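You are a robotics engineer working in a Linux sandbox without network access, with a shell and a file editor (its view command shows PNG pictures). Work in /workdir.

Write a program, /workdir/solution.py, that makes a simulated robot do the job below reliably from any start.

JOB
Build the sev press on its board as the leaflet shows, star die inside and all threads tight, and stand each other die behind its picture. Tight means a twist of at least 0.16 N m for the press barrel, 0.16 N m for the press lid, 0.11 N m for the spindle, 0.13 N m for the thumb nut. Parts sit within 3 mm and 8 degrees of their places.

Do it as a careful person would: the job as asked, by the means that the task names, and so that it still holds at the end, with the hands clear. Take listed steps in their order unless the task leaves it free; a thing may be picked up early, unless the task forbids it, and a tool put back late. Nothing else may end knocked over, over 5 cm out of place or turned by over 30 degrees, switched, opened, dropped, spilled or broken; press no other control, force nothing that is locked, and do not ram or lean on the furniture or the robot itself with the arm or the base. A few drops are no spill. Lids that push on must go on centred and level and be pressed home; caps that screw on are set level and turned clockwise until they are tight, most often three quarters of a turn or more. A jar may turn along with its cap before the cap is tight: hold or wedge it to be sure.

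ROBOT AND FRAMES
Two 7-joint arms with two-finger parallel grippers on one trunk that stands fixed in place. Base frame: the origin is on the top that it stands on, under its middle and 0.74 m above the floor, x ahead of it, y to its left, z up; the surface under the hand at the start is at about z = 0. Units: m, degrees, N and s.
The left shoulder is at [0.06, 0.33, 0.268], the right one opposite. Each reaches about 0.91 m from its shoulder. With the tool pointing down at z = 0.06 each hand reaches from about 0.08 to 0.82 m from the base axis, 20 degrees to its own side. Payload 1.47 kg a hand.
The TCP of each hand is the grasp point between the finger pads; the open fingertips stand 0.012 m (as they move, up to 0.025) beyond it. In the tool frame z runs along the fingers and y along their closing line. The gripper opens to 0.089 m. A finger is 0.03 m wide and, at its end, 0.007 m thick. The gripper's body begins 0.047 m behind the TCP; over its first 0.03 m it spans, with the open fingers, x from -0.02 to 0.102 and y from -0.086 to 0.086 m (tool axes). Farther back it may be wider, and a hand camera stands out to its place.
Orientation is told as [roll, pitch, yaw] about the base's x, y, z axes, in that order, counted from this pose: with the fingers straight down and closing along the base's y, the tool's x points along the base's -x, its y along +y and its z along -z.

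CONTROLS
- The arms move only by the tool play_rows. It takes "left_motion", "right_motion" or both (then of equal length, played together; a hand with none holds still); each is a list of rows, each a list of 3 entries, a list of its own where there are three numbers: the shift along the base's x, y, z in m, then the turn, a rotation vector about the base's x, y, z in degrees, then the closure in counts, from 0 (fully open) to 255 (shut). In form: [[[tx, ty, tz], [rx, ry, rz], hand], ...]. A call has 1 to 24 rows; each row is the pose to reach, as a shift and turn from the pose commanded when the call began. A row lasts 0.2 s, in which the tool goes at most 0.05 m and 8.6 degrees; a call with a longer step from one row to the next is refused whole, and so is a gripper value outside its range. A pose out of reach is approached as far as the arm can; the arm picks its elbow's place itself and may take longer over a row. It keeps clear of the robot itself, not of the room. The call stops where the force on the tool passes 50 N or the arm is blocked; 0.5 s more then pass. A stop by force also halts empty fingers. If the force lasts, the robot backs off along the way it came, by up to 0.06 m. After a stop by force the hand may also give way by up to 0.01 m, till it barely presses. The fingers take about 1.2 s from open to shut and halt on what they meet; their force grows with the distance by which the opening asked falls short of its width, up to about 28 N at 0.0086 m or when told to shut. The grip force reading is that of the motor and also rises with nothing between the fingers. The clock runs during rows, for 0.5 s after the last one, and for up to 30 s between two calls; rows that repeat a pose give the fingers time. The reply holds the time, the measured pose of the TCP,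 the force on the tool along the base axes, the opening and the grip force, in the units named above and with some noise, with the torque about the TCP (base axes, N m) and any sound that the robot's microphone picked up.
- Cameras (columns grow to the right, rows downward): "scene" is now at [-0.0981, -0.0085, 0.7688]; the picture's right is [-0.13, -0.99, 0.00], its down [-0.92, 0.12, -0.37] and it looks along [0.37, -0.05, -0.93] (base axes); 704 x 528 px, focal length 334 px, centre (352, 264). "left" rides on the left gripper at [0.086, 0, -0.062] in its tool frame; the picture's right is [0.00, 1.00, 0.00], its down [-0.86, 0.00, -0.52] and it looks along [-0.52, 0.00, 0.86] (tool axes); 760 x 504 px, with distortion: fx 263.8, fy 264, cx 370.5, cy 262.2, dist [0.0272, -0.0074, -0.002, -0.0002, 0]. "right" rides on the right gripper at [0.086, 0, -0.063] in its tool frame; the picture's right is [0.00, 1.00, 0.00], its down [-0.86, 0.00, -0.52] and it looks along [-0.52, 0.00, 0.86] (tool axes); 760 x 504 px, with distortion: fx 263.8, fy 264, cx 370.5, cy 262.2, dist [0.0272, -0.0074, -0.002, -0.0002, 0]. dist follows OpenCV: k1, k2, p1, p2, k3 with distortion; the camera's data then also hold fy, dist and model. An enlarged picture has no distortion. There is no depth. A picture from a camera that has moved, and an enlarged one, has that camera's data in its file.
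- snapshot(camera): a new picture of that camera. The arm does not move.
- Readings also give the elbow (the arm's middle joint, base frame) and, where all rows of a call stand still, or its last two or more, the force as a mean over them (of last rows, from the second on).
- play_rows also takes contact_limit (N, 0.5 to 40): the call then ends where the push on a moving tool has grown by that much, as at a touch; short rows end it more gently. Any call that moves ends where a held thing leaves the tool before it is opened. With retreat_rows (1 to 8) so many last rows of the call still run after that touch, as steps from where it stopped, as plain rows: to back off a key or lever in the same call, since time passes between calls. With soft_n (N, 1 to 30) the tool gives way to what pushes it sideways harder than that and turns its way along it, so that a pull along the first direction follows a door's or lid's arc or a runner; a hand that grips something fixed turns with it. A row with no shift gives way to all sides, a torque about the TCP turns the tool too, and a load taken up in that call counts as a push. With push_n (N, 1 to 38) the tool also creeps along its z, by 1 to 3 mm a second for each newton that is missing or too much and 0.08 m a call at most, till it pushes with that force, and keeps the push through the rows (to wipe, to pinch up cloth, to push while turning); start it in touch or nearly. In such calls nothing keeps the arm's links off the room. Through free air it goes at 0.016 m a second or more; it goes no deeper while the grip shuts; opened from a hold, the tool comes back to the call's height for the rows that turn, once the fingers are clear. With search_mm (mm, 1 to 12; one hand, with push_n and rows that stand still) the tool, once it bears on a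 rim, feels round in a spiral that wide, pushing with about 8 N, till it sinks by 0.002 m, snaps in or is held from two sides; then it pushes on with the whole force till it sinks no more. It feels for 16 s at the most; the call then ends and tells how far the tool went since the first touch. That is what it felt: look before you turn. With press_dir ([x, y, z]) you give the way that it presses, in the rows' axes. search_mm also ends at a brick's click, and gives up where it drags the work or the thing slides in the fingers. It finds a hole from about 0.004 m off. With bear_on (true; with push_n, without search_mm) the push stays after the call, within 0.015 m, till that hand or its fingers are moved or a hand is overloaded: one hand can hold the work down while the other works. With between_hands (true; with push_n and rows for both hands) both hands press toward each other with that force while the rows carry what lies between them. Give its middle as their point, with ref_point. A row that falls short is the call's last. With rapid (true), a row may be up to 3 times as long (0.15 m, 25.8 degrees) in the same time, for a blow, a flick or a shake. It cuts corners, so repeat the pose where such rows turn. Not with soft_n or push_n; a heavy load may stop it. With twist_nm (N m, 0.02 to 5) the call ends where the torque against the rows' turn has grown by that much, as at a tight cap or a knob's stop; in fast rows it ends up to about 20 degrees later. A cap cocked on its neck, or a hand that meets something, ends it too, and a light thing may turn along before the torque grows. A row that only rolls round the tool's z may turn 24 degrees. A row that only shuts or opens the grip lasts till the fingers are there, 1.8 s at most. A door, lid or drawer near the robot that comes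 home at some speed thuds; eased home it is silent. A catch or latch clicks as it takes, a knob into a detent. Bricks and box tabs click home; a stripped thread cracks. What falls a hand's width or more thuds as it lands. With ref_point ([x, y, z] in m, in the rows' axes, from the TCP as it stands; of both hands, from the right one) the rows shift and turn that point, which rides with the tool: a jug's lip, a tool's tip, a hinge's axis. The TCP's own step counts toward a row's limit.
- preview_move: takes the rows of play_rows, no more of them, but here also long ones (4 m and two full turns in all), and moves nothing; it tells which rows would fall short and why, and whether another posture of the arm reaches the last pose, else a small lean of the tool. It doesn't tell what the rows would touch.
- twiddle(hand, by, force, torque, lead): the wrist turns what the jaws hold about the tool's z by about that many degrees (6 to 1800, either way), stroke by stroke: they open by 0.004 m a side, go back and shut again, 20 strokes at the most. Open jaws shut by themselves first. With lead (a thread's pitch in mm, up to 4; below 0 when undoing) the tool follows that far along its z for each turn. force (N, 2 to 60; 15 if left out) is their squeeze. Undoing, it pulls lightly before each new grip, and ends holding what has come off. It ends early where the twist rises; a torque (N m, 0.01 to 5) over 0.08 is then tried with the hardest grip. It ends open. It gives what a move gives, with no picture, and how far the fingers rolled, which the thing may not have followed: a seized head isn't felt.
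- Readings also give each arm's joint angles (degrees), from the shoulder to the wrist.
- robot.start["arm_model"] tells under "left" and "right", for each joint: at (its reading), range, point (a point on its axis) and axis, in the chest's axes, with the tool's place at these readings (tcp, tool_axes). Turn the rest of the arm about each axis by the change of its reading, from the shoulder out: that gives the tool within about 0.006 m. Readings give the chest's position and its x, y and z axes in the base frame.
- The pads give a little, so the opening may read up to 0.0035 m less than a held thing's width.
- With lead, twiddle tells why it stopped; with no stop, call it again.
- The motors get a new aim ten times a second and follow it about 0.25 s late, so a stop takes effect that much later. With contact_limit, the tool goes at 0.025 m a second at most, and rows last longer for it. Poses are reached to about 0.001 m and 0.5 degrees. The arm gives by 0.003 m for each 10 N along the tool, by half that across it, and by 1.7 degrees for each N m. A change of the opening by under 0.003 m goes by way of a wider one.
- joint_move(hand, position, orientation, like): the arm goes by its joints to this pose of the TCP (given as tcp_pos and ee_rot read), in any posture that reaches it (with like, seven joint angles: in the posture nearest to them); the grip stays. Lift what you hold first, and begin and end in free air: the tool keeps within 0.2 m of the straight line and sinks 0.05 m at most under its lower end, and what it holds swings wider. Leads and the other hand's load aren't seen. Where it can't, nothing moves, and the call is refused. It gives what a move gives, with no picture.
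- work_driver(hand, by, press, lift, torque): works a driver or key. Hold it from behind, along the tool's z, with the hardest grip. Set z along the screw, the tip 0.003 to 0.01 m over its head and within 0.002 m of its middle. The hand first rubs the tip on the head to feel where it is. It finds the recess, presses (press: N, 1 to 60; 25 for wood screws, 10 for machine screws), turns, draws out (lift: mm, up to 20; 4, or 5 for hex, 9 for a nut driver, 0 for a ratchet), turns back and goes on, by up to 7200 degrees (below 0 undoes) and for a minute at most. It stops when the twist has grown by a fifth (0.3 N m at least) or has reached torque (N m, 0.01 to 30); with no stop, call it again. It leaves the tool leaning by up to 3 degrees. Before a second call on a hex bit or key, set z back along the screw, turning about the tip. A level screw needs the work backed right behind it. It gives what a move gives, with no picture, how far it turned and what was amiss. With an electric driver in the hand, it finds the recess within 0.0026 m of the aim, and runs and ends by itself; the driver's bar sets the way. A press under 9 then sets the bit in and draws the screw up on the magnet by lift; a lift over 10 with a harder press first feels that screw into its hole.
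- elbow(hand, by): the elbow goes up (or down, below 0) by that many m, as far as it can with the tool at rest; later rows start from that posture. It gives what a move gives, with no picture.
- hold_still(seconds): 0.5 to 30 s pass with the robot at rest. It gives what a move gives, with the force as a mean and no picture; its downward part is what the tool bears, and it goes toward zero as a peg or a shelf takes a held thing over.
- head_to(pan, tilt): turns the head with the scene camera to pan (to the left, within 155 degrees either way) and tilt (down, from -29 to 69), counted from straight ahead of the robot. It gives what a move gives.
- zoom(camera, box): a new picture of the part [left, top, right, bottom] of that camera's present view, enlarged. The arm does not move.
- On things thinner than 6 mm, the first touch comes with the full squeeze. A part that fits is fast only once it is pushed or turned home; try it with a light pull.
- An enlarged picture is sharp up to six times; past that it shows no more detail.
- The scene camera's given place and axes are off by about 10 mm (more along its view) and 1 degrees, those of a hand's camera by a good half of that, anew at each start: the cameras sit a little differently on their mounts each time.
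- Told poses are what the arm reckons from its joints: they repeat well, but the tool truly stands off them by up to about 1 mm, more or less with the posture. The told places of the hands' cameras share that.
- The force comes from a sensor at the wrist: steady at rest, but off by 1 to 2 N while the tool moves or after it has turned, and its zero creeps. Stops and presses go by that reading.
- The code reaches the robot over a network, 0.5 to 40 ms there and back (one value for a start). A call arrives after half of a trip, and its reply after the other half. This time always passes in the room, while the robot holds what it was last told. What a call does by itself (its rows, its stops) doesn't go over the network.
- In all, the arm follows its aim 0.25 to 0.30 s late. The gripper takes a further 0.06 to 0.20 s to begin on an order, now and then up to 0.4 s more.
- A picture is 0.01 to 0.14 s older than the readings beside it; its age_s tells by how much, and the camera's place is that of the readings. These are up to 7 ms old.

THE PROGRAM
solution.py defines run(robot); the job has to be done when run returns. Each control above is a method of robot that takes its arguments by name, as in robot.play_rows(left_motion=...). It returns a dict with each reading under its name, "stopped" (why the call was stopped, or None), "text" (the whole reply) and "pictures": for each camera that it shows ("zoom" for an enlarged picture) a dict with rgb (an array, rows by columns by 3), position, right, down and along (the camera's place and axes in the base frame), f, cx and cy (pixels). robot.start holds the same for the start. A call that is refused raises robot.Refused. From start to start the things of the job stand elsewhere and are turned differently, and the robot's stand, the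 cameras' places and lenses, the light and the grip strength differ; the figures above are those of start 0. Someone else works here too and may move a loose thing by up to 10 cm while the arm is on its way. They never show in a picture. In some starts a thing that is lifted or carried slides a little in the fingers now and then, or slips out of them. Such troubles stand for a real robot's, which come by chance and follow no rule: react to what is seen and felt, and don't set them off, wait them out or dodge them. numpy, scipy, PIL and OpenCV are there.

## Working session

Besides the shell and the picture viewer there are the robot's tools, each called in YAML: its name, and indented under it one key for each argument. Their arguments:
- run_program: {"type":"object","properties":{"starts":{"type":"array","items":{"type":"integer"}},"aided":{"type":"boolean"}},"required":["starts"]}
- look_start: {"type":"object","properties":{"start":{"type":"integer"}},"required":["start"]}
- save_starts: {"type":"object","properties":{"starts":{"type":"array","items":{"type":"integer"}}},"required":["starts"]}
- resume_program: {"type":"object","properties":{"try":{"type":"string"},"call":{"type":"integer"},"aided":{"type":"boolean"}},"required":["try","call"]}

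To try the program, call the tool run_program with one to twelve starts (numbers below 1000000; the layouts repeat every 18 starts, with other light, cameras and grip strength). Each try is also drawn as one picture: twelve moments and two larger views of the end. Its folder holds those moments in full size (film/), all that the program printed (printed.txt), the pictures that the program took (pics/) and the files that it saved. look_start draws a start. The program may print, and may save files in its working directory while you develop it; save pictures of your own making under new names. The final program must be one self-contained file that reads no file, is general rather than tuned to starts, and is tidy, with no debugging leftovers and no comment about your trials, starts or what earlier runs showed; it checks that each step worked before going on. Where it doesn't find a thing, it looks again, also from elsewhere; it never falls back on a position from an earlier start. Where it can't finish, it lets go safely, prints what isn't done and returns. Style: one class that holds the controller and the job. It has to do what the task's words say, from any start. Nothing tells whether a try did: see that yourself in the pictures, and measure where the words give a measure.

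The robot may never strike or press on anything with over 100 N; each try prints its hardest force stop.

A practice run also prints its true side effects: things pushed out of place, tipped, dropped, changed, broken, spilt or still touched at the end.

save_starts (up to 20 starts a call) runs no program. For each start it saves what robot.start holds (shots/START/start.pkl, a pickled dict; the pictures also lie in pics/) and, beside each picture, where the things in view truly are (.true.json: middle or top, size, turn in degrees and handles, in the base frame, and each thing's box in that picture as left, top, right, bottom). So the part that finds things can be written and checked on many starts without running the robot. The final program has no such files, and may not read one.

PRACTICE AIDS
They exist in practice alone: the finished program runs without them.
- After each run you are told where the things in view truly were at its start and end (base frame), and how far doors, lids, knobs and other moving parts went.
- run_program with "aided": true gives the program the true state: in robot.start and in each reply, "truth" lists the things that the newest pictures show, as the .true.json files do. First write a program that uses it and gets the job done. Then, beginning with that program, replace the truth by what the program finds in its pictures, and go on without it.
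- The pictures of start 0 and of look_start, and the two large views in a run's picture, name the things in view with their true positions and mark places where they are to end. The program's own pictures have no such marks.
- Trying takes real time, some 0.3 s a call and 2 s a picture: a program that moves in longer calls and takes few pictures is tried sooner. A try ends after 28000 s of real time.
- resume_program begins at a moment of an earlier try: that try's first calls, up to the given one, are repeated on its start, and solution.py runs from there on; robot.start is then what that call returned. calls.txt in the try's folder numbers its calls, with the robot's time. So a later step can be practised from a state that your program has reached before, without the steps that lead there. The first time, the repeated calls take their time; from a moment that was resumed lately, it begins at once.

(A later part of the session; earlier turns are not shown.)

View /workdir/pics/o.png

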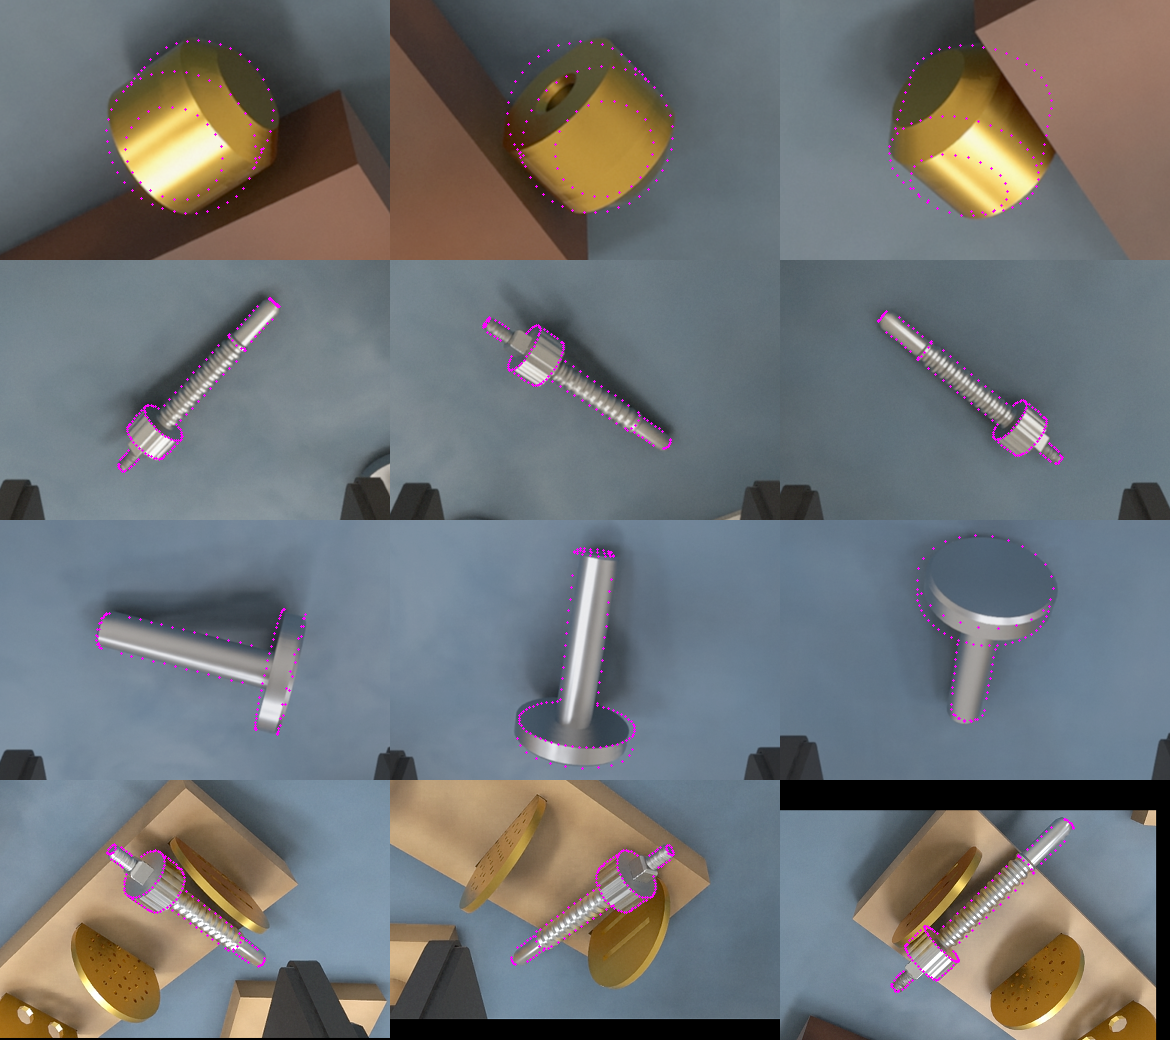

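```bash
cd /workdir; ls; wc -l src/*.py; cat dev/build.sh; cat src/a_geometry.py
```

```text
dev
pics
runs
shots
solution.py
src
start0
   72 src/a_geometry.py
  212 src/b_models.py
  295 src/c_vision.py
   62 src/d_arm.py
  612 src/e_controller.py
  607 src/f_job.py
 1860 total
#!/bin/bash
cat /workdir/src/*.py > /workdir/dev/job.py
"""Builds the sev press on its board, as its leaflet shows, with two arms.

Every thing of the job has a small model (edges, solids, colours). The models are found in the
pictures by colour and then fitted to the edges. The cameras are calibrated on the board. Each part
is measured where it stands, again in the fingers, and once more where it was put.

Poses are 4 x 4 matrices in the base frame, in metres; the models are written in millimetres.
"""
import collections
import contextlib
import itertools

import cv2
import numpy as np
from scipy.optimize import least_squares
from scipy.spatial.transform import Rotation

MM = 0.001
UP = np.array([0.0, 0.0, 1.0])


# ---------------------------------------------------------------- poses

def pose(place=(0, 0, 0), axes=np.eye(3)):
    result = np.eye(4)
    result[:3, :3], result[:3, 3] = axes, place
    return result


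def shift(x=0.0, y=0.0, z=0.0):
    return pose((x, y, z))


def turn(axis, degrees):
    return pose(axes=Rotation.from_euler(axis, degrees, degrees=True).as_matrix())


def inverse(a):
    return pose(-a[:3, :3].T @ a[:3, 3], a[:3, :3].T)


def carry(a, points):
    return points @ a[:3, :3].T + a[:3, 3]


def nudged(a, step):
    """The pose shifted by step[:3] and turned about its own origin by step[3:] (radians)."""
    return pose(a[:3, 3] + step[:3], Rotation.from_rotvec(step[3:]).as_matrix() @ a[:3, :3])


def step_between(a, b):
    """The step that nudges pose a to pose b."""
    return np.r_[b[:3, 3] - a[:3, 3], Rotation.from_matrix(b[:3, :3] @ a[:3, :3].T).as_rotvec()]


def wrap(degrees, period=360):
    return (degrees + period / 2) % period - period / 2


def yaw_of(a):
    return np.degrees(np.arctan2(a[1, 0], a[0, 0]))


def pointing_down(place, yaw):
    """The tool's pose with its fingers straight down."""
    return pose(place) @ turn("z", yaw) @ turn("y", 180)


def tool_yaw(a):
    return wrap(yaw_of(a) + 180)
```

```bash
cd /workdir; cat src/b_models.py
```

```text
# ---------------------------------------------------------------- models
# An edge is an array of samples (point, tangent). A solid is (pose, half sizes, bore), a box where
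# the bore is None and else a cylinder or tube about its z.

def circle(radius, z, x=0.0, y=0.0, count=40):
    a = (np.arange(count) + 0.5) * 2 * np.pi / count
    return np.c_[(x + radius * np.cos(a)) * MM, (y + radius * np.sin(a)) * MM, np.full(count, z * MM),
                 -np.sin(a), np.cos(a), np.zeros(count)]


def line(a, b, count):
    a, b = np.array(a, float) * MM, np.array(b, float) * MM
    along = (np.arange(count)[:, None] + 1.0) / (count + 1)
    return np.c_[a + along * (b - a), np.tile((b - a) / np.linalg.norm(b - a), (count, 1))]


def polygon(corners, z, spacing):
    corners = [np.r_[c, z] for c in corners]
    return np.vstack([line(a, b, max(1, round(np.linalg.norm(b - a) / spacing)))
                      for a, b in zip(corners, corners[1:] + corners[:1])])


def rectangle(length, width, z, spacing, x=0.0, y=0.0):
    signs = ((-1, -1), (1, -1), (1, 1), (-1, 1))
    return polygon([(x + i * length / 2, y + j * width / 2) for i, j in signs], z, spacing)


def around(radius, count, first=0.0):
    return [(radius * np.cos(a), radius * np.sin(a)) for a in np.radians(first + np.arange(count) * 360 / count)]


def hexagon(across, z, x=0.0):
    return polygon([(x + i, j) for i, j in around(across / np.sqrt(3), 6)], z, 5)


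def moved(a, edges):
    return np.c_[carry(a, edges[:, :3]), edges[:, 3:] @ a[:3, :3].T]


def box(x, y, z):
    """A box between these bounds."""
    bounds = np.array([x, y, z], float) * MM
    return pose(bounds.mean(1)), np.abs(bounds[:, 1] - bounds[:, 0]) / 2, None


def tube(radius, z, bore=0.0, x=0.0, y=0.0):
    return (shift(x * MM, y * MM, (z[0] + z[1]) / 2 * MM),
            np.array([radius, radius, (z[1] - z[0]) / 2]) * MM, bore * MM)


def model(edges, solids, paint=(), limbs=(), period=0, tilts=180):
    """paint: (colour, samples) to find it by; limbs: (radius, from z, to z) of its round walls;
    period: the turn about z after which it looks the same, 0 if it is round; tilts: 90 if both its ends are alike."""
    skin = np.vstack([skin_of(solid) for solid in solids])
    middle = (skin.min(0) + skin.max(0)) / 2
    core = [skin_of((at, np.maximum(half - 0.003, 0), bore)) for at, half, bore in solids]
    core = np.vstack([points[np.linspace(0, len(points) - 1, 3 + round(np.ptp(points, axis=0).max() / 0.01)).astype(int)] for points in core])
    return dict(edges=np.vstack(edges), solids=solids, limbs=limbs, period=period, tilts=tilts, skin=skin, core=core, middle=middle,
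                paint=[(colour, np.vstack(samples)[:, :3]) for colour, samples in paint],
                radius=np.linalg.norm(skin - middle, axis=1).max())


def skin_of(solid, spacing=0.012):
    """Points spread over a solid's outside."""
    at, half, bore = solid
    grid = [np.linspace(-h, h, 2 + int(2 * h / spacing)) for h in half]
    if bore is None:
        points = np.array(list(itertools.product(*grid)))
        points = points[(np.abs(points) > half - 1e-9).any(1)]
    else:
        points = np.array([(x, y, z) for x, y in around(half[0], 12) for z in grid[2]])
    return carry(at, points)


def distance(solids, points):
    """How far points are outside the nearest of these solids; below 0 within one."""
    nearest = np.full(points.shape[:-1], np.inf)
    for at, half, bore in solids:
        local = (points - at[:3, 3]) @ at[:3, :3]
        if bore is None:
            out = np.abs(local) - half
        else:
            r = np.hypot(local[..., 0], local[..., 1])
            out = np.stack([np.maximum(r - half[0], bore - r if bore else -1), np.abs(local[..., 2]) - half[2]], -1)
        nearest = np.minimum(nearest, np.linalg.norm(np.maximum(out, 0), axis=-1) + np.minimum(out.max(-1), 0))
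    return nearest


def placed(at, solids):
    return [(at @ a, half, bore) for a, half, bore in solids]


def holes(radius, middles, z, count):
    return np.vstack([circle(radius, z, x, y, count) for x, y in middles])


def die_pattern(name, z):
    """The outlines of a die's holes on its face at z; y is up when it stands."""
    if name == "three hole die":
        return holes(4.5, around(11, 3, 90), z, 16)
    if name == "coarse die":
        return holes(3, [(0, 0)] + around(13, 6), z, 10)
    if name == "fine die":
        return holes(1.1, [(0, 0)] + around(6, 6) + around(11.5, 12) + around(17, 18), z, 4)
    if name == "ribbon die":
        return np.vstack([rectangle(30, 2.4, z, 2.5, y=y) for y in (-7, 7)])
    return polygon([c for pair in zip(around(9, 6), around(4, 6, 30)) for c in pair], z, 2.5)


def die_model(pattern=()):
    return model([circle(25.4, -1.5, count=56), circle(25.4, 1.5, count=56), *pattern], [tube(25.4, (-1.5, 1.5))],
                 paint=[("warm", [circle(20, 0, count=12)]), ("table", [circle(33, 0, count=12)])],
                 period=60 if pattern else 0, tilts=90)


def leaflet_model():
    lean = shift(y=-0.0965) @ turn("x", 63)
    margins = [line((-200, 4, 0), (200, 4, 0), 14)] + [line((x, 0, 0), (x, 280, 0), 6) for x in (-204, 204)]
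    beside = [line((-200, -112, 0), (200, -112, 0), 14)] + [line((x, -100, 0), (x, -70, 40), 4) for x in (-226, 226)]
    behind = [box((-210, 210), (-90 + z / 2, 96), (0, z)) for z in range(30, 266, 45)]
    return model([moved(lean, rectangle(420, 297, 0, 12, y=148.5))],
                 placed(lean, [box((-210, 210), (0, 297), (-4, 0))]) + behind,
                 paint=[("grey", [moved(lean, m) for m in margins]), ("table", beside)], period=360)


SPARE_DIES = ("fine die", "coarse die", "ribbon die", "three hole die")
PICTURES = [(x, y) for y in (14.9, -42.1) for x in (25, 92)]
SLOTS = [(x, y + 25.1) for x, y in PICTURES]
POCKET = -65
STANDING = turn("x", 90)

MODELS = {
    "board": model(
        [rectangle(260, 130, 24, 8), hexagon(60.1, 24, POCKET), holes(17.2, PICTURES, 24, 24)]
        + [rectangle(45.5, 3.9, 24, 5, x, y) for x, y in SLOTS],
        [box((-130, 130), (-65, 65), (0, 16)), box((-130, -100), (-65, 65), (16, 24)), box((-30, 130), (-65, 65), (16, 24)),
         box((-100, -30), (30, 65), (16, 24)), box((-100, -30), (-65, -30), (16, 24))],
        paint=[("warm", [rectangle(236, 106, 24, 35)]), ("bright", [holes(9, PICTURES, 24, 4)]),
               ("table", [rectangle(300, 170, 15, 45)])], period=360),
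    "leaflet": leaflet_model(),
    "die holder": model(
        [rectangle(220, 70, 18, 6)], [box((-110, 110), (-35, 35), (0, 18))],
        paint=[("warm", [rectangle(204, 54, 18, 25)]), ("table", [rectangle(254, 104, 12, 30)])], period=180),
    "parts holder": model(
        [rectangle(80, 150, 12, 5), circle(12, 40, y=40, count=16)],
        [box((-40, 40), (-75, 75), (0, 12)), tube(12, (12, 40), y=40), tube(15, (12, 24), y=-40)],
        paint=[("warm", [rectangle(64, 134, 12, 20)]), ("brass", [circle(17, 26, y=-40, count=8)]),
               ("table", [rectangle(110, 180, 8, 25)])], period=360),
    "cross handle": model(
        [rectangle(52.2, 22.2, 11.8, 3), rectangle(8.9, 8.9, 11.8, 1.5)]
        + [line((-26, y, 3.8), (26, y, 3.8), 10) for y in (-11.1, 11.1)]
        + [rectangle(35, 21, z, 6, x) for x in (-44, 44) for z in (0.6, 15.4)],
        [box((-26, 26), (-11, 11), (4, 11.7)), box((-61.5, -26.5), (-10.5, 10.5), (0.6, 15.4)),
         box((26.5, 61.5), (-10.5, 10.5), (0.6, 15.4))],
        paint=[("red", [rectangle(24, 8, 12, 12, x) for x in (-44, 44)]), ("brass", [rectangle(40, 14, 11, 14)]),
               ("table", [rectangle(144, 46, 8, 20)])], period=180, tilts=90),
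    "press barrel": model(
        [circle(22.8, 93.6, count=56), circle(25, 95, count=40), circle(25.8, 1, count=40)],
        [tube(25.7, (1, 93.6), 22.9)], limbs=[(25.9, 14, 82)],
        paint=[("warm", [circle(24, 94, count=12)]), ("warm", [line((0, 0, 0), (0, 0, 70), 6)]),
               ("table", [circle(38, 90, count=16), circle(38, 5, count=16)])], tilts=90),
    "die ring": model(
        [hexagon(59, 20), hexagon(59, 0), circle(27.5, 20), circle(21, 3), circle(21, 0)],
        [tube(29.5, (0, 20), 27.3), tube(29.5, (0, 3), 21)],
        paint=[("warm", [circle(28.5, 18, count=12)]), ("table", [circle(6, 8, count=4)]),
               ("table", [circle(46, 10, count=16)])], period=60),
    "press lid": model(
        [circle(30, 15.7, count=56), circle(30, 0), circle(12.2, 27.8, count=20), circle(6.8, 27.8, count=16),
         circle(5.3, 26, count=20), circle(27, 0), circle(5.3, 12, count=16)],
        [tube(30, (0, 12), 26.5), tube(30, (12, 15.7), 5.3), tube(12.2, (15.7, 26), 5.3), tube(12.2, (26, 27.8), 6.8)], limbs=[(30, 2, 14)],
        paint=[("warm", [circle(24, 14, count=12), circle(14, 16, count=8)]), ("brass", [circle(20, 16, count=8)]),
               ("table", [circle(42, 9, count=16)])]),
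    "piston": model(
        [circle(22.1, 7.8, count=56), circle(22.1, 0, count=24), circle(6, 73, count=16), circle(7, 71.9, count=16)],
        [tube(22.1, (0, 7.8)), tube(7, (7.8, 71.9))], limbs=[(7, 12, 68)],
        paint=[("grey", [circle(15, 8, count=12)]), ("table", [circle(32, 5, count=16)])]),
    "thumb nut": model(
        [circle(12.5, 15.6), circle(8, 19.6, count=24), circle(12.5, 0), circle(4.4, 0, count=16)],
        [tube(12.5, (0, 15.6)), tube(8, (15.6, 19.6))], limbs=[(12.5, 2, 14)],
        paint=[("brass", [circle(5, 18, count=6)]), ("table", [circle(26, 10, count=16)])]),
    "spindle": model(
        [circle(10.6, 82), circle(10.6, 70), circle(2.2, 100, count=12), circle(2.6, 0, count=16), circle(4.8, 22, count=12)],
        [tube(2.6, (0, 1.4)), tube(3.9, (1.4, 22)), tube(4.8, (22, 70)), tube(10.6, (70, 82)), box((-4, 4), (-4, 4), (82, 88)),
         tube(2.9, (88, 99))], limbs=[(10.7, 71, 81), (4.85, 24, 68), (3.9, 3, 20), (2.9, 90, 99)],
        paint=[("grey", [circle(6, 80, count=6)]), ("table", [circle(20, 78, count=12)])]),
    "star die": die_model([die_pattern("star die", 1.5)]),
    **{name: die_model() for name in SPARE_DIES},
}
SQUARE = model([rectangle(8, 8, 82, 1), rectangle(8, 8, 88, 1), rectangle(6.2, 6.2, 89, 1.5)]
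               + [line((x, y, 82), (x, y, 88), 6) for x, y in around(5.6, 4, 45)], MODELS["spindle"]["solids"][3:], period=90)


def finger_tip(opening):
    """How far the fingertips stand beyond the TCP: they swing on links 55 mm long."""
    return np.sqrt(0.055 ** 2 - (opening / 2 - 0.009) ** 2) - 0.030


def hand_solids(opening):
    """The gripper and its camera in the tool's frame."""
    tip, y = finger_tip(opening) / MM, opening / 2 / MM
    solids = [box((-20, 20), (-62 - y * 0.54, 62 + y * 0.54), (-77, -42)), box((-42, 42), (-60, 60), (-170, -60))]
    for side in (-1, 1):
        solids += [box((-15, 15), (side * y, side * (y + 7)), (tip - 18, tip)),
                   box((-15, 15), (side * y, side * (y + 13)), (tip - 42, tip - 18)),
                   box((-18, 18), (side * y, side * (y + 22)), (tip - 56, tip - 42)),
                   box((-18, 18), (side * y, side * (y + 38)), (tip - 72, tip - 56))]
    return solids


CAMERA_SOLID = box((40, 102), (-25, 25), (-110, -47))
```

```bash
cd /workdir; cat src/c_vision.py
```

```text
# ---------------------------------------------------------------- pictures
# A view is a dict: rgb, camera (its pose: right, down, along), f and centre, and what is worked
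# out from the picture when it is first needed.

def told_camera(picture):
    axes = np.array([picture["right"], picture["down"], picture["along"]]).T
    return pose(picture["position"], Rotation.from_matrix(axes).as_matrix())


def pixels(view, seen):
    """The pixels of points that are given in the camera's frame."""
    return seen[..., :2] / np.maximum(seen[..., 2:], 1e-3) * view["f"] + view["centre"]


def project(view, points):
    return pixels(view, carry(inverse(view["camera"]), points))


def inside(view, at, margin=3):
    height, width = view["rgb"].shape[:2]
    return (at[..., 0] > margin) & (at[..., 0] < width - margin) & (at[..., 1] > margin) & (at[..., 1] < height - margin)


def pixel_size(view, point):
    return max(carry(inverse(view["camera"]), point)[2], 0.02) / view["f"]


def sample(image, at):
    at = np.clip(at, -9, 9999).astype(np.float32)
    return np.concatenate([cv2.remap(image, part[..., 0], part[..., 1], cv2.INTER_LINEAR)
                           for part in np.array_split(at, 1 + len(at) // 30000)])


def smooth(view):
    if "smooth" not in view:
        view["smooth"] = cv2.GaussianBlur(16 * np.sqrt(view["rgb"].astype(np.float32)), (0, 0), 0.9)
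    return view["smooth"]


def edge_field(view, blur):
    """Two channels that tell, by doubled angles, how clear an edge is at each pixel and how it runs."""
    if "field" not in view:
        gx, gy = (cv2.Sobel(smooth(view), cv2.CV_32F, *order) / 8 for order in ((1, 0), (0, 1)))
        xx, yy, xy = (gx * gx).sum(2), (gy * gy).sum(2), (gx * gy).sum(2)
        view["field"] = np.dstack([xx - yy, 2 * xy]) / (xx + yy + 9)[..., None]
    return cv2.GaussianBlur(view["field"], (0, 0), blur)


def colours(view):
    """For each colour, how well each pixel matches it, judged against the table's own colour."""
    if "colours" not in view:
        log = np.log(cv2.GaussianBlur(view["rgb"].astype(np.float32), (0, 0), 0.8) + 8)
        tones = np.dstack([log[..., 0] - log[..., 2], log[..., 1] - log[..., 2], log.mean(2)])
        spots = project(view, np.array([(x, y, 0) for x in np.arange(0, 0.62, 0.01) for y in np.arange(-0.6, 0.6, 0.01)]))
        spots = spots[inside(view, spots)]
        table = sample(tones, spots[None])[0] if len(spots) > 50 else tones[::9, ::9].reshape(-1, 3)
        tones -= np.median(table[table[:, 0] <= np.percentile(table[:, 0], 10) + 0.15], axis=0)
        warmth, yellow, light = np.moveaxis(tones, 2, 0)

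        def ramp(value, nought, one):
            return np.clip((value - nought) / (one - nought), 0, 1).astype(np.float32)

        warm, share = ramp(warmth, 0.45, 0.7), yellow / np.maximum(warmth, 0.3)
        view["colours"] = dict(
            table=ramp(np.abs(warmth), 0.28, 0.16), warm=warm, brass=warm * ramp(share, 0.52, 0.6),
            red=ramp(warmth, 0.45, 0.6) * ramp(share, 0.42, 0.33), bright=ramp(light, 0.1, 0.4) * ramp(warmth, 0.25, 0.4),
            grey=ramp(warmth, 0.17, 0.28) * ramp(warmth, 0.75, 0.55) * ramp(light, -0.3, 0),
            white=ramp(light, 0.35, 0.5) * ramp(warmth, 0.6, 0.45))
    return view["colours"]


def outline(shape, at, eye):
    """A model's edges at this pose, with the lines where its round walls turn away from the eye."""
    edges = [shape["edges"]]
    x, y, _ = carry(inverse(at), eye) / MM
    for radius, low, high in shape["limbs"]:
        if np.hypot(x, y) > 1.2 * radius:
            for side in (-1, 1):
                a = np.arctan2(y, x) + side * np.arccos(radius / np.hypot(x, y))
                foot = radius * np.cos(a), radius * np.sin(a)
                edges.append(line((*foot, low), (*foot, high), 3 + round((high - low) / 6)))
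    return moved(at, np.vstack(edges))


def in_sight(view, points, own, others, count=48):
    """Which points are in the picture and hidden neither by their own solids nor by others."""
    rays = view["camera"][:3, 3] - points
    lengths = np.linalg.norm(rays, axis=1)
    steps = np.geomspace(0.001, min(0.35, max(lengths.min() - 0.03, 0.01)), count)
    along = points[:, None] + (rays / lengths[:, None])[:, None] * steps[:, None]
    middle = along.mean(0)
    spread = np.linalg.norm(along - middle, axis=2).max(0)
    others = [solid for solid in others if (distance([solid], middle) < spread + 0.003).any()]
    return (inside(view, project(view, points)) & (distance(own, along) > -0.3 * MM).all(1)
            & (distance(others, along) > np.minimum(0.05 * steps, 1.5 * MM) - 0.5 * MM).all(1))


def visible_edges(view, shape, at, others):
    """The edge samples that the view shows, in the model's own frame."""
    edges = outline(shape, at, view["camera"][:3, 3])
    return moved(inverse(at), edges[in_sight(view, edges[:, :3], placed(at, shape["solids"]), others)])


def normals(view, edges):
    along = project(view, edges[:, :3] + 1e-4 * edges[:, 3:]) - project(view, edges[:, :3])
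    along /= np.linalg.norm(along, axis=1)[:, None] + 1e-12
    return np.c_[along[:, 1], -along[:, 0]]


def edge_score(view, edges, offsets, field):
    """How well these edges lie on the picture's edges, for each of the offsets."""
    x, y = normals(view, edges).T
    seen = carry(inverse(view["camera"]), edges[:, :3]) + (offsets @ view["camera"][:3, :3])[:, None]
    found = sample(field, pixels(view, seen))
    return (found[..., 0] * (x * x - y * y) + found[..., 1] * 2 * x * y).mean(1)


def paint_score(view, shape, at, offsets):
    """How well a model's colours match the picture, for each of the offsets."""
    score = np.ones(len(offsets))
    for colour, points in shape["paint"]:
        seen = carry(inverse(view["camera"]) @ at, points) + (offsets @ view["camera"][:3, :3])[:, None]
        score *= sample(colours(view)[colour], pixels(view, seen)).mean(1)
    return score


def square_grid(reach, step):
    ticks = np.arange(-int(reach / step), int(reach / step) + 1) * step
    return np.array([(x, y, 0) for x in ticks for y in ticks])


def search_edges(view, edges, at, reach, swing, plane=np.eye(3)):
    """The pose, within reach along the plane and within swing degrees about its normal, that fits best."""
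    size = pixel_size(view, carry(at, edges[:, :3].mean(0)))
    arm = np.linalg.norm(np.cross(edges[:, :3] @ at[:3, :3].T, plane[:, 2]), axis=1).max()
    edges = edges[::1 + len(edges) // 160]
    while True:
        step = max(reach / 12, 1.5 * size)
        angle = np.degrees(1.5 * step / arm)
        offsets, field, trials = square_grid(reach, step) @ plane.T, edge_field(view, step / size / 2), []
        for k in range(-int(swing / angle), int(swing / angle) + 1):
            turned = nudged(at, np.r_[0, 0, 0, plane[:, 2] * np.radians(k * angle)])
            scores = edge_score(view, moved(turned, edges), offsets, field)
            trials.append((scores.max(), pose(offsets[scores.argmax()]) @ turned))
        at = max(trials, key=lambda trial: trial[0])[1]
        if step <= 3 * size:
            return at
        reach, swing = 2.5 * step, min(swing, 1.5 * angle)


def match_edges(view, edges, reach):
    """For each sample the gap in pixels to the picture's edge (nan if none), and how it changes
    as the sample shifts."""
    at, across = project(view, edges[:, :3]), normals(view, edges)
    along = np.c_[-across[:, 1], across[:, 0]]
    steps = np.arange(-reach - 1.5, reach + 1.6, 0.5)
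    profile = sum(sample(smooth(view), (at + k * along)[:, None] + across[:, None] * steps[:, None]) for k in (-1.5, 0, 1.5))
    slope = np.linalg.norm(profile[:, 2:] - profile[:, :-2], axis=2) / 3
    before, peak, after, steps = slope[:, :-2], slope[:, 1:-1], slope[:, 2:], steps[2:-2]
    merit = np.sqrt(peak) * np.exp(-0.5 * (steps / reach) ** 2) * ((peak >= before) & (peak >= after) & (peak > 2.5))
    best = np.arange(len(at)), merit.argmax(1)
    gap = steps[best[1]] + 0.25 * (before - after)[best] / np.minimum((before - 2 * peak + after)[best], -1e-6)
    seen = carry(inverse(view["camera"]), edges[:, :3])
    change = np.c_[across, -(across * seen[:, :2]).sum(1) / seen[:, 2]] * view["f"] / seen[:, 2:]
    return np.where(merit[best] > 0, gap, np.nan), change @ view["camera"][:3, :3].T


def edge_equations(view, edges, about, reach):
    """Weighted normal equations for the step about a point that brings the edges onto the picture's."""
    gap, change = match_edges(view, edges, reach)
    found, gap = ~np.isnan(gap), np.nan_to_num(gap)
    rows = np.c_[change, np.cross(edges[:, :3] - about, change)]
    weights = found / (1 + (gap / (0.3 * reach)) ** 2) ** 2 * min(1, 60 / len(edges)) / (0.25 * reach) ** 2
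    return rows.T * weights @ rows, rows.T * weights @ gap


def tolerance(view, point):
    """How many pixels an edge may be off its model and still count."""
    return max(1.2, 0.3 * MM / pixel_size(view, point))


def agreement(view, edges):
    """The share of these edges that the picture bears out."""
    if not len(edges):
        return 0.0
    near = tolerance(view, edges[:, :3].mean(0))
    return np.mean(np.abs(np.nan_to_num(match_edges(view, edges, 1.6 * near)[0], nan=99)) < near)


def fit_edges(sights, at, prior, slack, reaches=(4, 4, 3, 3, 2, 2, 1.6, 1.6)):
    """Refines a pose on (view, edges) pairs; slack tells how far it may stray from the prior (a 6 x 6
    covariance). Gives the pose and its agreement with the pictures."""
    nears = [tolerance(view, carry(at, edges[:, :3].mean(0))) for view, edges in sights]
    stiffness = np.linalg.inv(slack)
    for reach in reaches:
        matrices, vectors = zip(*[edge_equations(view, moved(at, edges), at[:3, 3], reach * near)
                                  for (view, edges), near in zip(sights, nears)])
        at = nudged(at, np.linalg.solve(sum(matrices) + stiffness, sum(vectors) + stiffness @ step_between(at, prior)))
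    return at, np.mean([agreement(view, moved(at, edges)) for view, edges in sights])


def slack_of(millimetres, degrees, axes=np.eye(3)):
    """A covariance from the likely errors along and about these axes."""
    both = np.kron(np.eye(2), axes)
    return both @ np.diag(np.r_[np.array(millimetres) * MM, np.radians(degrees)] ** 2) @ both.T


def candidates(view, shape, rests, spots, count):
    """The poses on these spots where a model's colours match best, for each way it may rest."""
    spots = spots[inside(view, project(view, spots + shape["middle"][2] * UP))]
    found = []
    for rest, period in rests if len(spots) else ():
        angle = max(np.degrees(0.008 / shape["radius"]), 3)
        for yaw in np.arange(0, period, angle) if period else [0]:
            at = turn("z", yaw) @ rest
            scores = paint_score(view, shape, at, spots)
            found += [(scores[i], pose(spots[i]) @ at) for i in np.argsort(-scores)[:60] if scores[i] > 0.12]
    best = []
    for score, at in sorted(found, key=lambda item: -item[0]):
        if len(best) < count and all(np.linalg.norm(at[:3, 3] - other[:3, 3]) > 0.4 * shape["radius"] for other in best):
            best.append(at)
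    return best


def detect(view, shape, rests, spots, others, depth_error):
    """The best match of a model in a view, as (merit, pose), or None."""
    best = None
    for guess in candidates(view, shape, rests, spots, 4):
        edges = visible_edges(view, shape, guess, others)
        if len(edges) < 0.25 * len(shape["edges"]) or distance(others, carry(guess, shape["middle"])) < 0:
            continue
        at = search_edges(view, edges, guess, 0.012, np.degrees(0.016 / shape["radius"]))
        at, share = fit_edges([(view, edges)], at, at, slack_of((5, 5, depth_error), (0.3, 0.3, 5)))
        eye = view["camera"][:3, 3]
        merit = share * paint_score(view, shape, at, np.zeros((1, 3)))[0] ** 0.5
        at[:3, 3] = eye + (at[:3, 3] - eye) * (eye[2] - guess[2, 3]) / (eye[2] - at[2, 3])
        if best is None or merit > best[0]:
            best = merit, at
    return best


def attitudes(shape):
    """Turns that are spread over all the ways in which a part may lie."""
    step = np.clip(np.degrees(0.008 / shape["radius"]), 9, 22.5)
    for tilt in np.linspace(0, shape["tilts"], 1 + round(shape["tilts"] / step)):
        count = round(360 * max(np.sin(np.radians(tilt)), shape["period"] > 0) / step)
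        for yaw, twist in itertools.product(np.linspace(0, 360, max(count, 1), endpoint=False), {0, shape["period"] / 2}):
            yield turn("z", yaw) @ turn("y", tilt) @ turn("z", twist)


def silhouette(view, solids):
    """The pixels that these solids cover, holes and all."""
    mask = np.zeros(view["rgb"].shape[:2], np.uint8)
    for solid in solids:
        seen = carry(inverse(view["camera"]), skin_of(solid, 0.05))
        corners = pixels(view, seen[seen[:, 2] > 0.01]).round().astype(np.int32)
        if len(corners):
            cv2.fillConvexPoly(mask, cv2.convexHull(corners), 1)
    return mask


def on_level(view, at, height):
    """The points at this height that these pixels show."""
    rays = np.c_[(at - view["centre"]) / view["f"], np.ones(len(at))] @ view["camera"][:3, :3].T
    return view["camera"][:3, 3] + rays * (height - view["camera"][2, 3]) / np.minimum(rays[:, 2:], -1e-3)


def thinned(edges, spacing):
    """Edge samples that are about evenly far apart."""
    return edges[np.sort(np.unique((edges[:, :3] / spacing).round(), axis=0, return_index=True)[1])]


def lying_poses(views, paints, shape, point):
    """The likeliest poses of a part that lies anyhow at about this point; paints tell where it may show in the views."""
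    step = np.clip(shape["radius"] / 14, 0.0015, 0.003)
    blurs = [0.6 * step / pixel_size(view, point) for view in views]
    fields = [edge_field(view, blur) for view, blur in zip(views, blurs)]
    paints = [cv2.GaussianBlur(paint.astype(np.float32), (0, 0), blur) for paint, blur in zip(paints, blurs)]
    grid = square_grid(0.5 * shape["radius"] + 0.01, step) + point * [1, 1, 0]
    grid, found = np.vstack([grid + height * UP for height in np.arange(0, 0.03, 3 * step)]), []
    for axes in attitudes(shape):
        centred = axes @ pose(-shape["middle"])
        spots = grid - carry(centred, shape["skin"])[:, 2].min() * UP
        covered = sum(sample(paint, project(view, carry(centred, shape["core"]) + spots[:, None])).mean(1) for view, paint in zip(views, paints))
        chosen = np.argsort(-covered)[:200]
        at, scores = pose(spots[chosen[0]]) @ centred, 0.25 * covered[chosen]
        for view, field in zip(views, fields) if covered.max() > 0.25 * len(views) else ():
            edges = thinned(outline(shape, at, view["camera"][:3, 3]), 1.5 * step)
            edges = edges[in_sight(view, edges[:, :3], placed(at, shape["solids"]), [], 12)]
            if len(edges) > 15:
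                scores += edge_score(view, edges, spots[chosen] - spots[chosen[0]], field)
        found.append((scores.max(), pose(spots[chosen[scores.argmax()]]) @ centred))
    return [at for _, at in sorted(found, key=lambda item: -item[0])[:20]]
```

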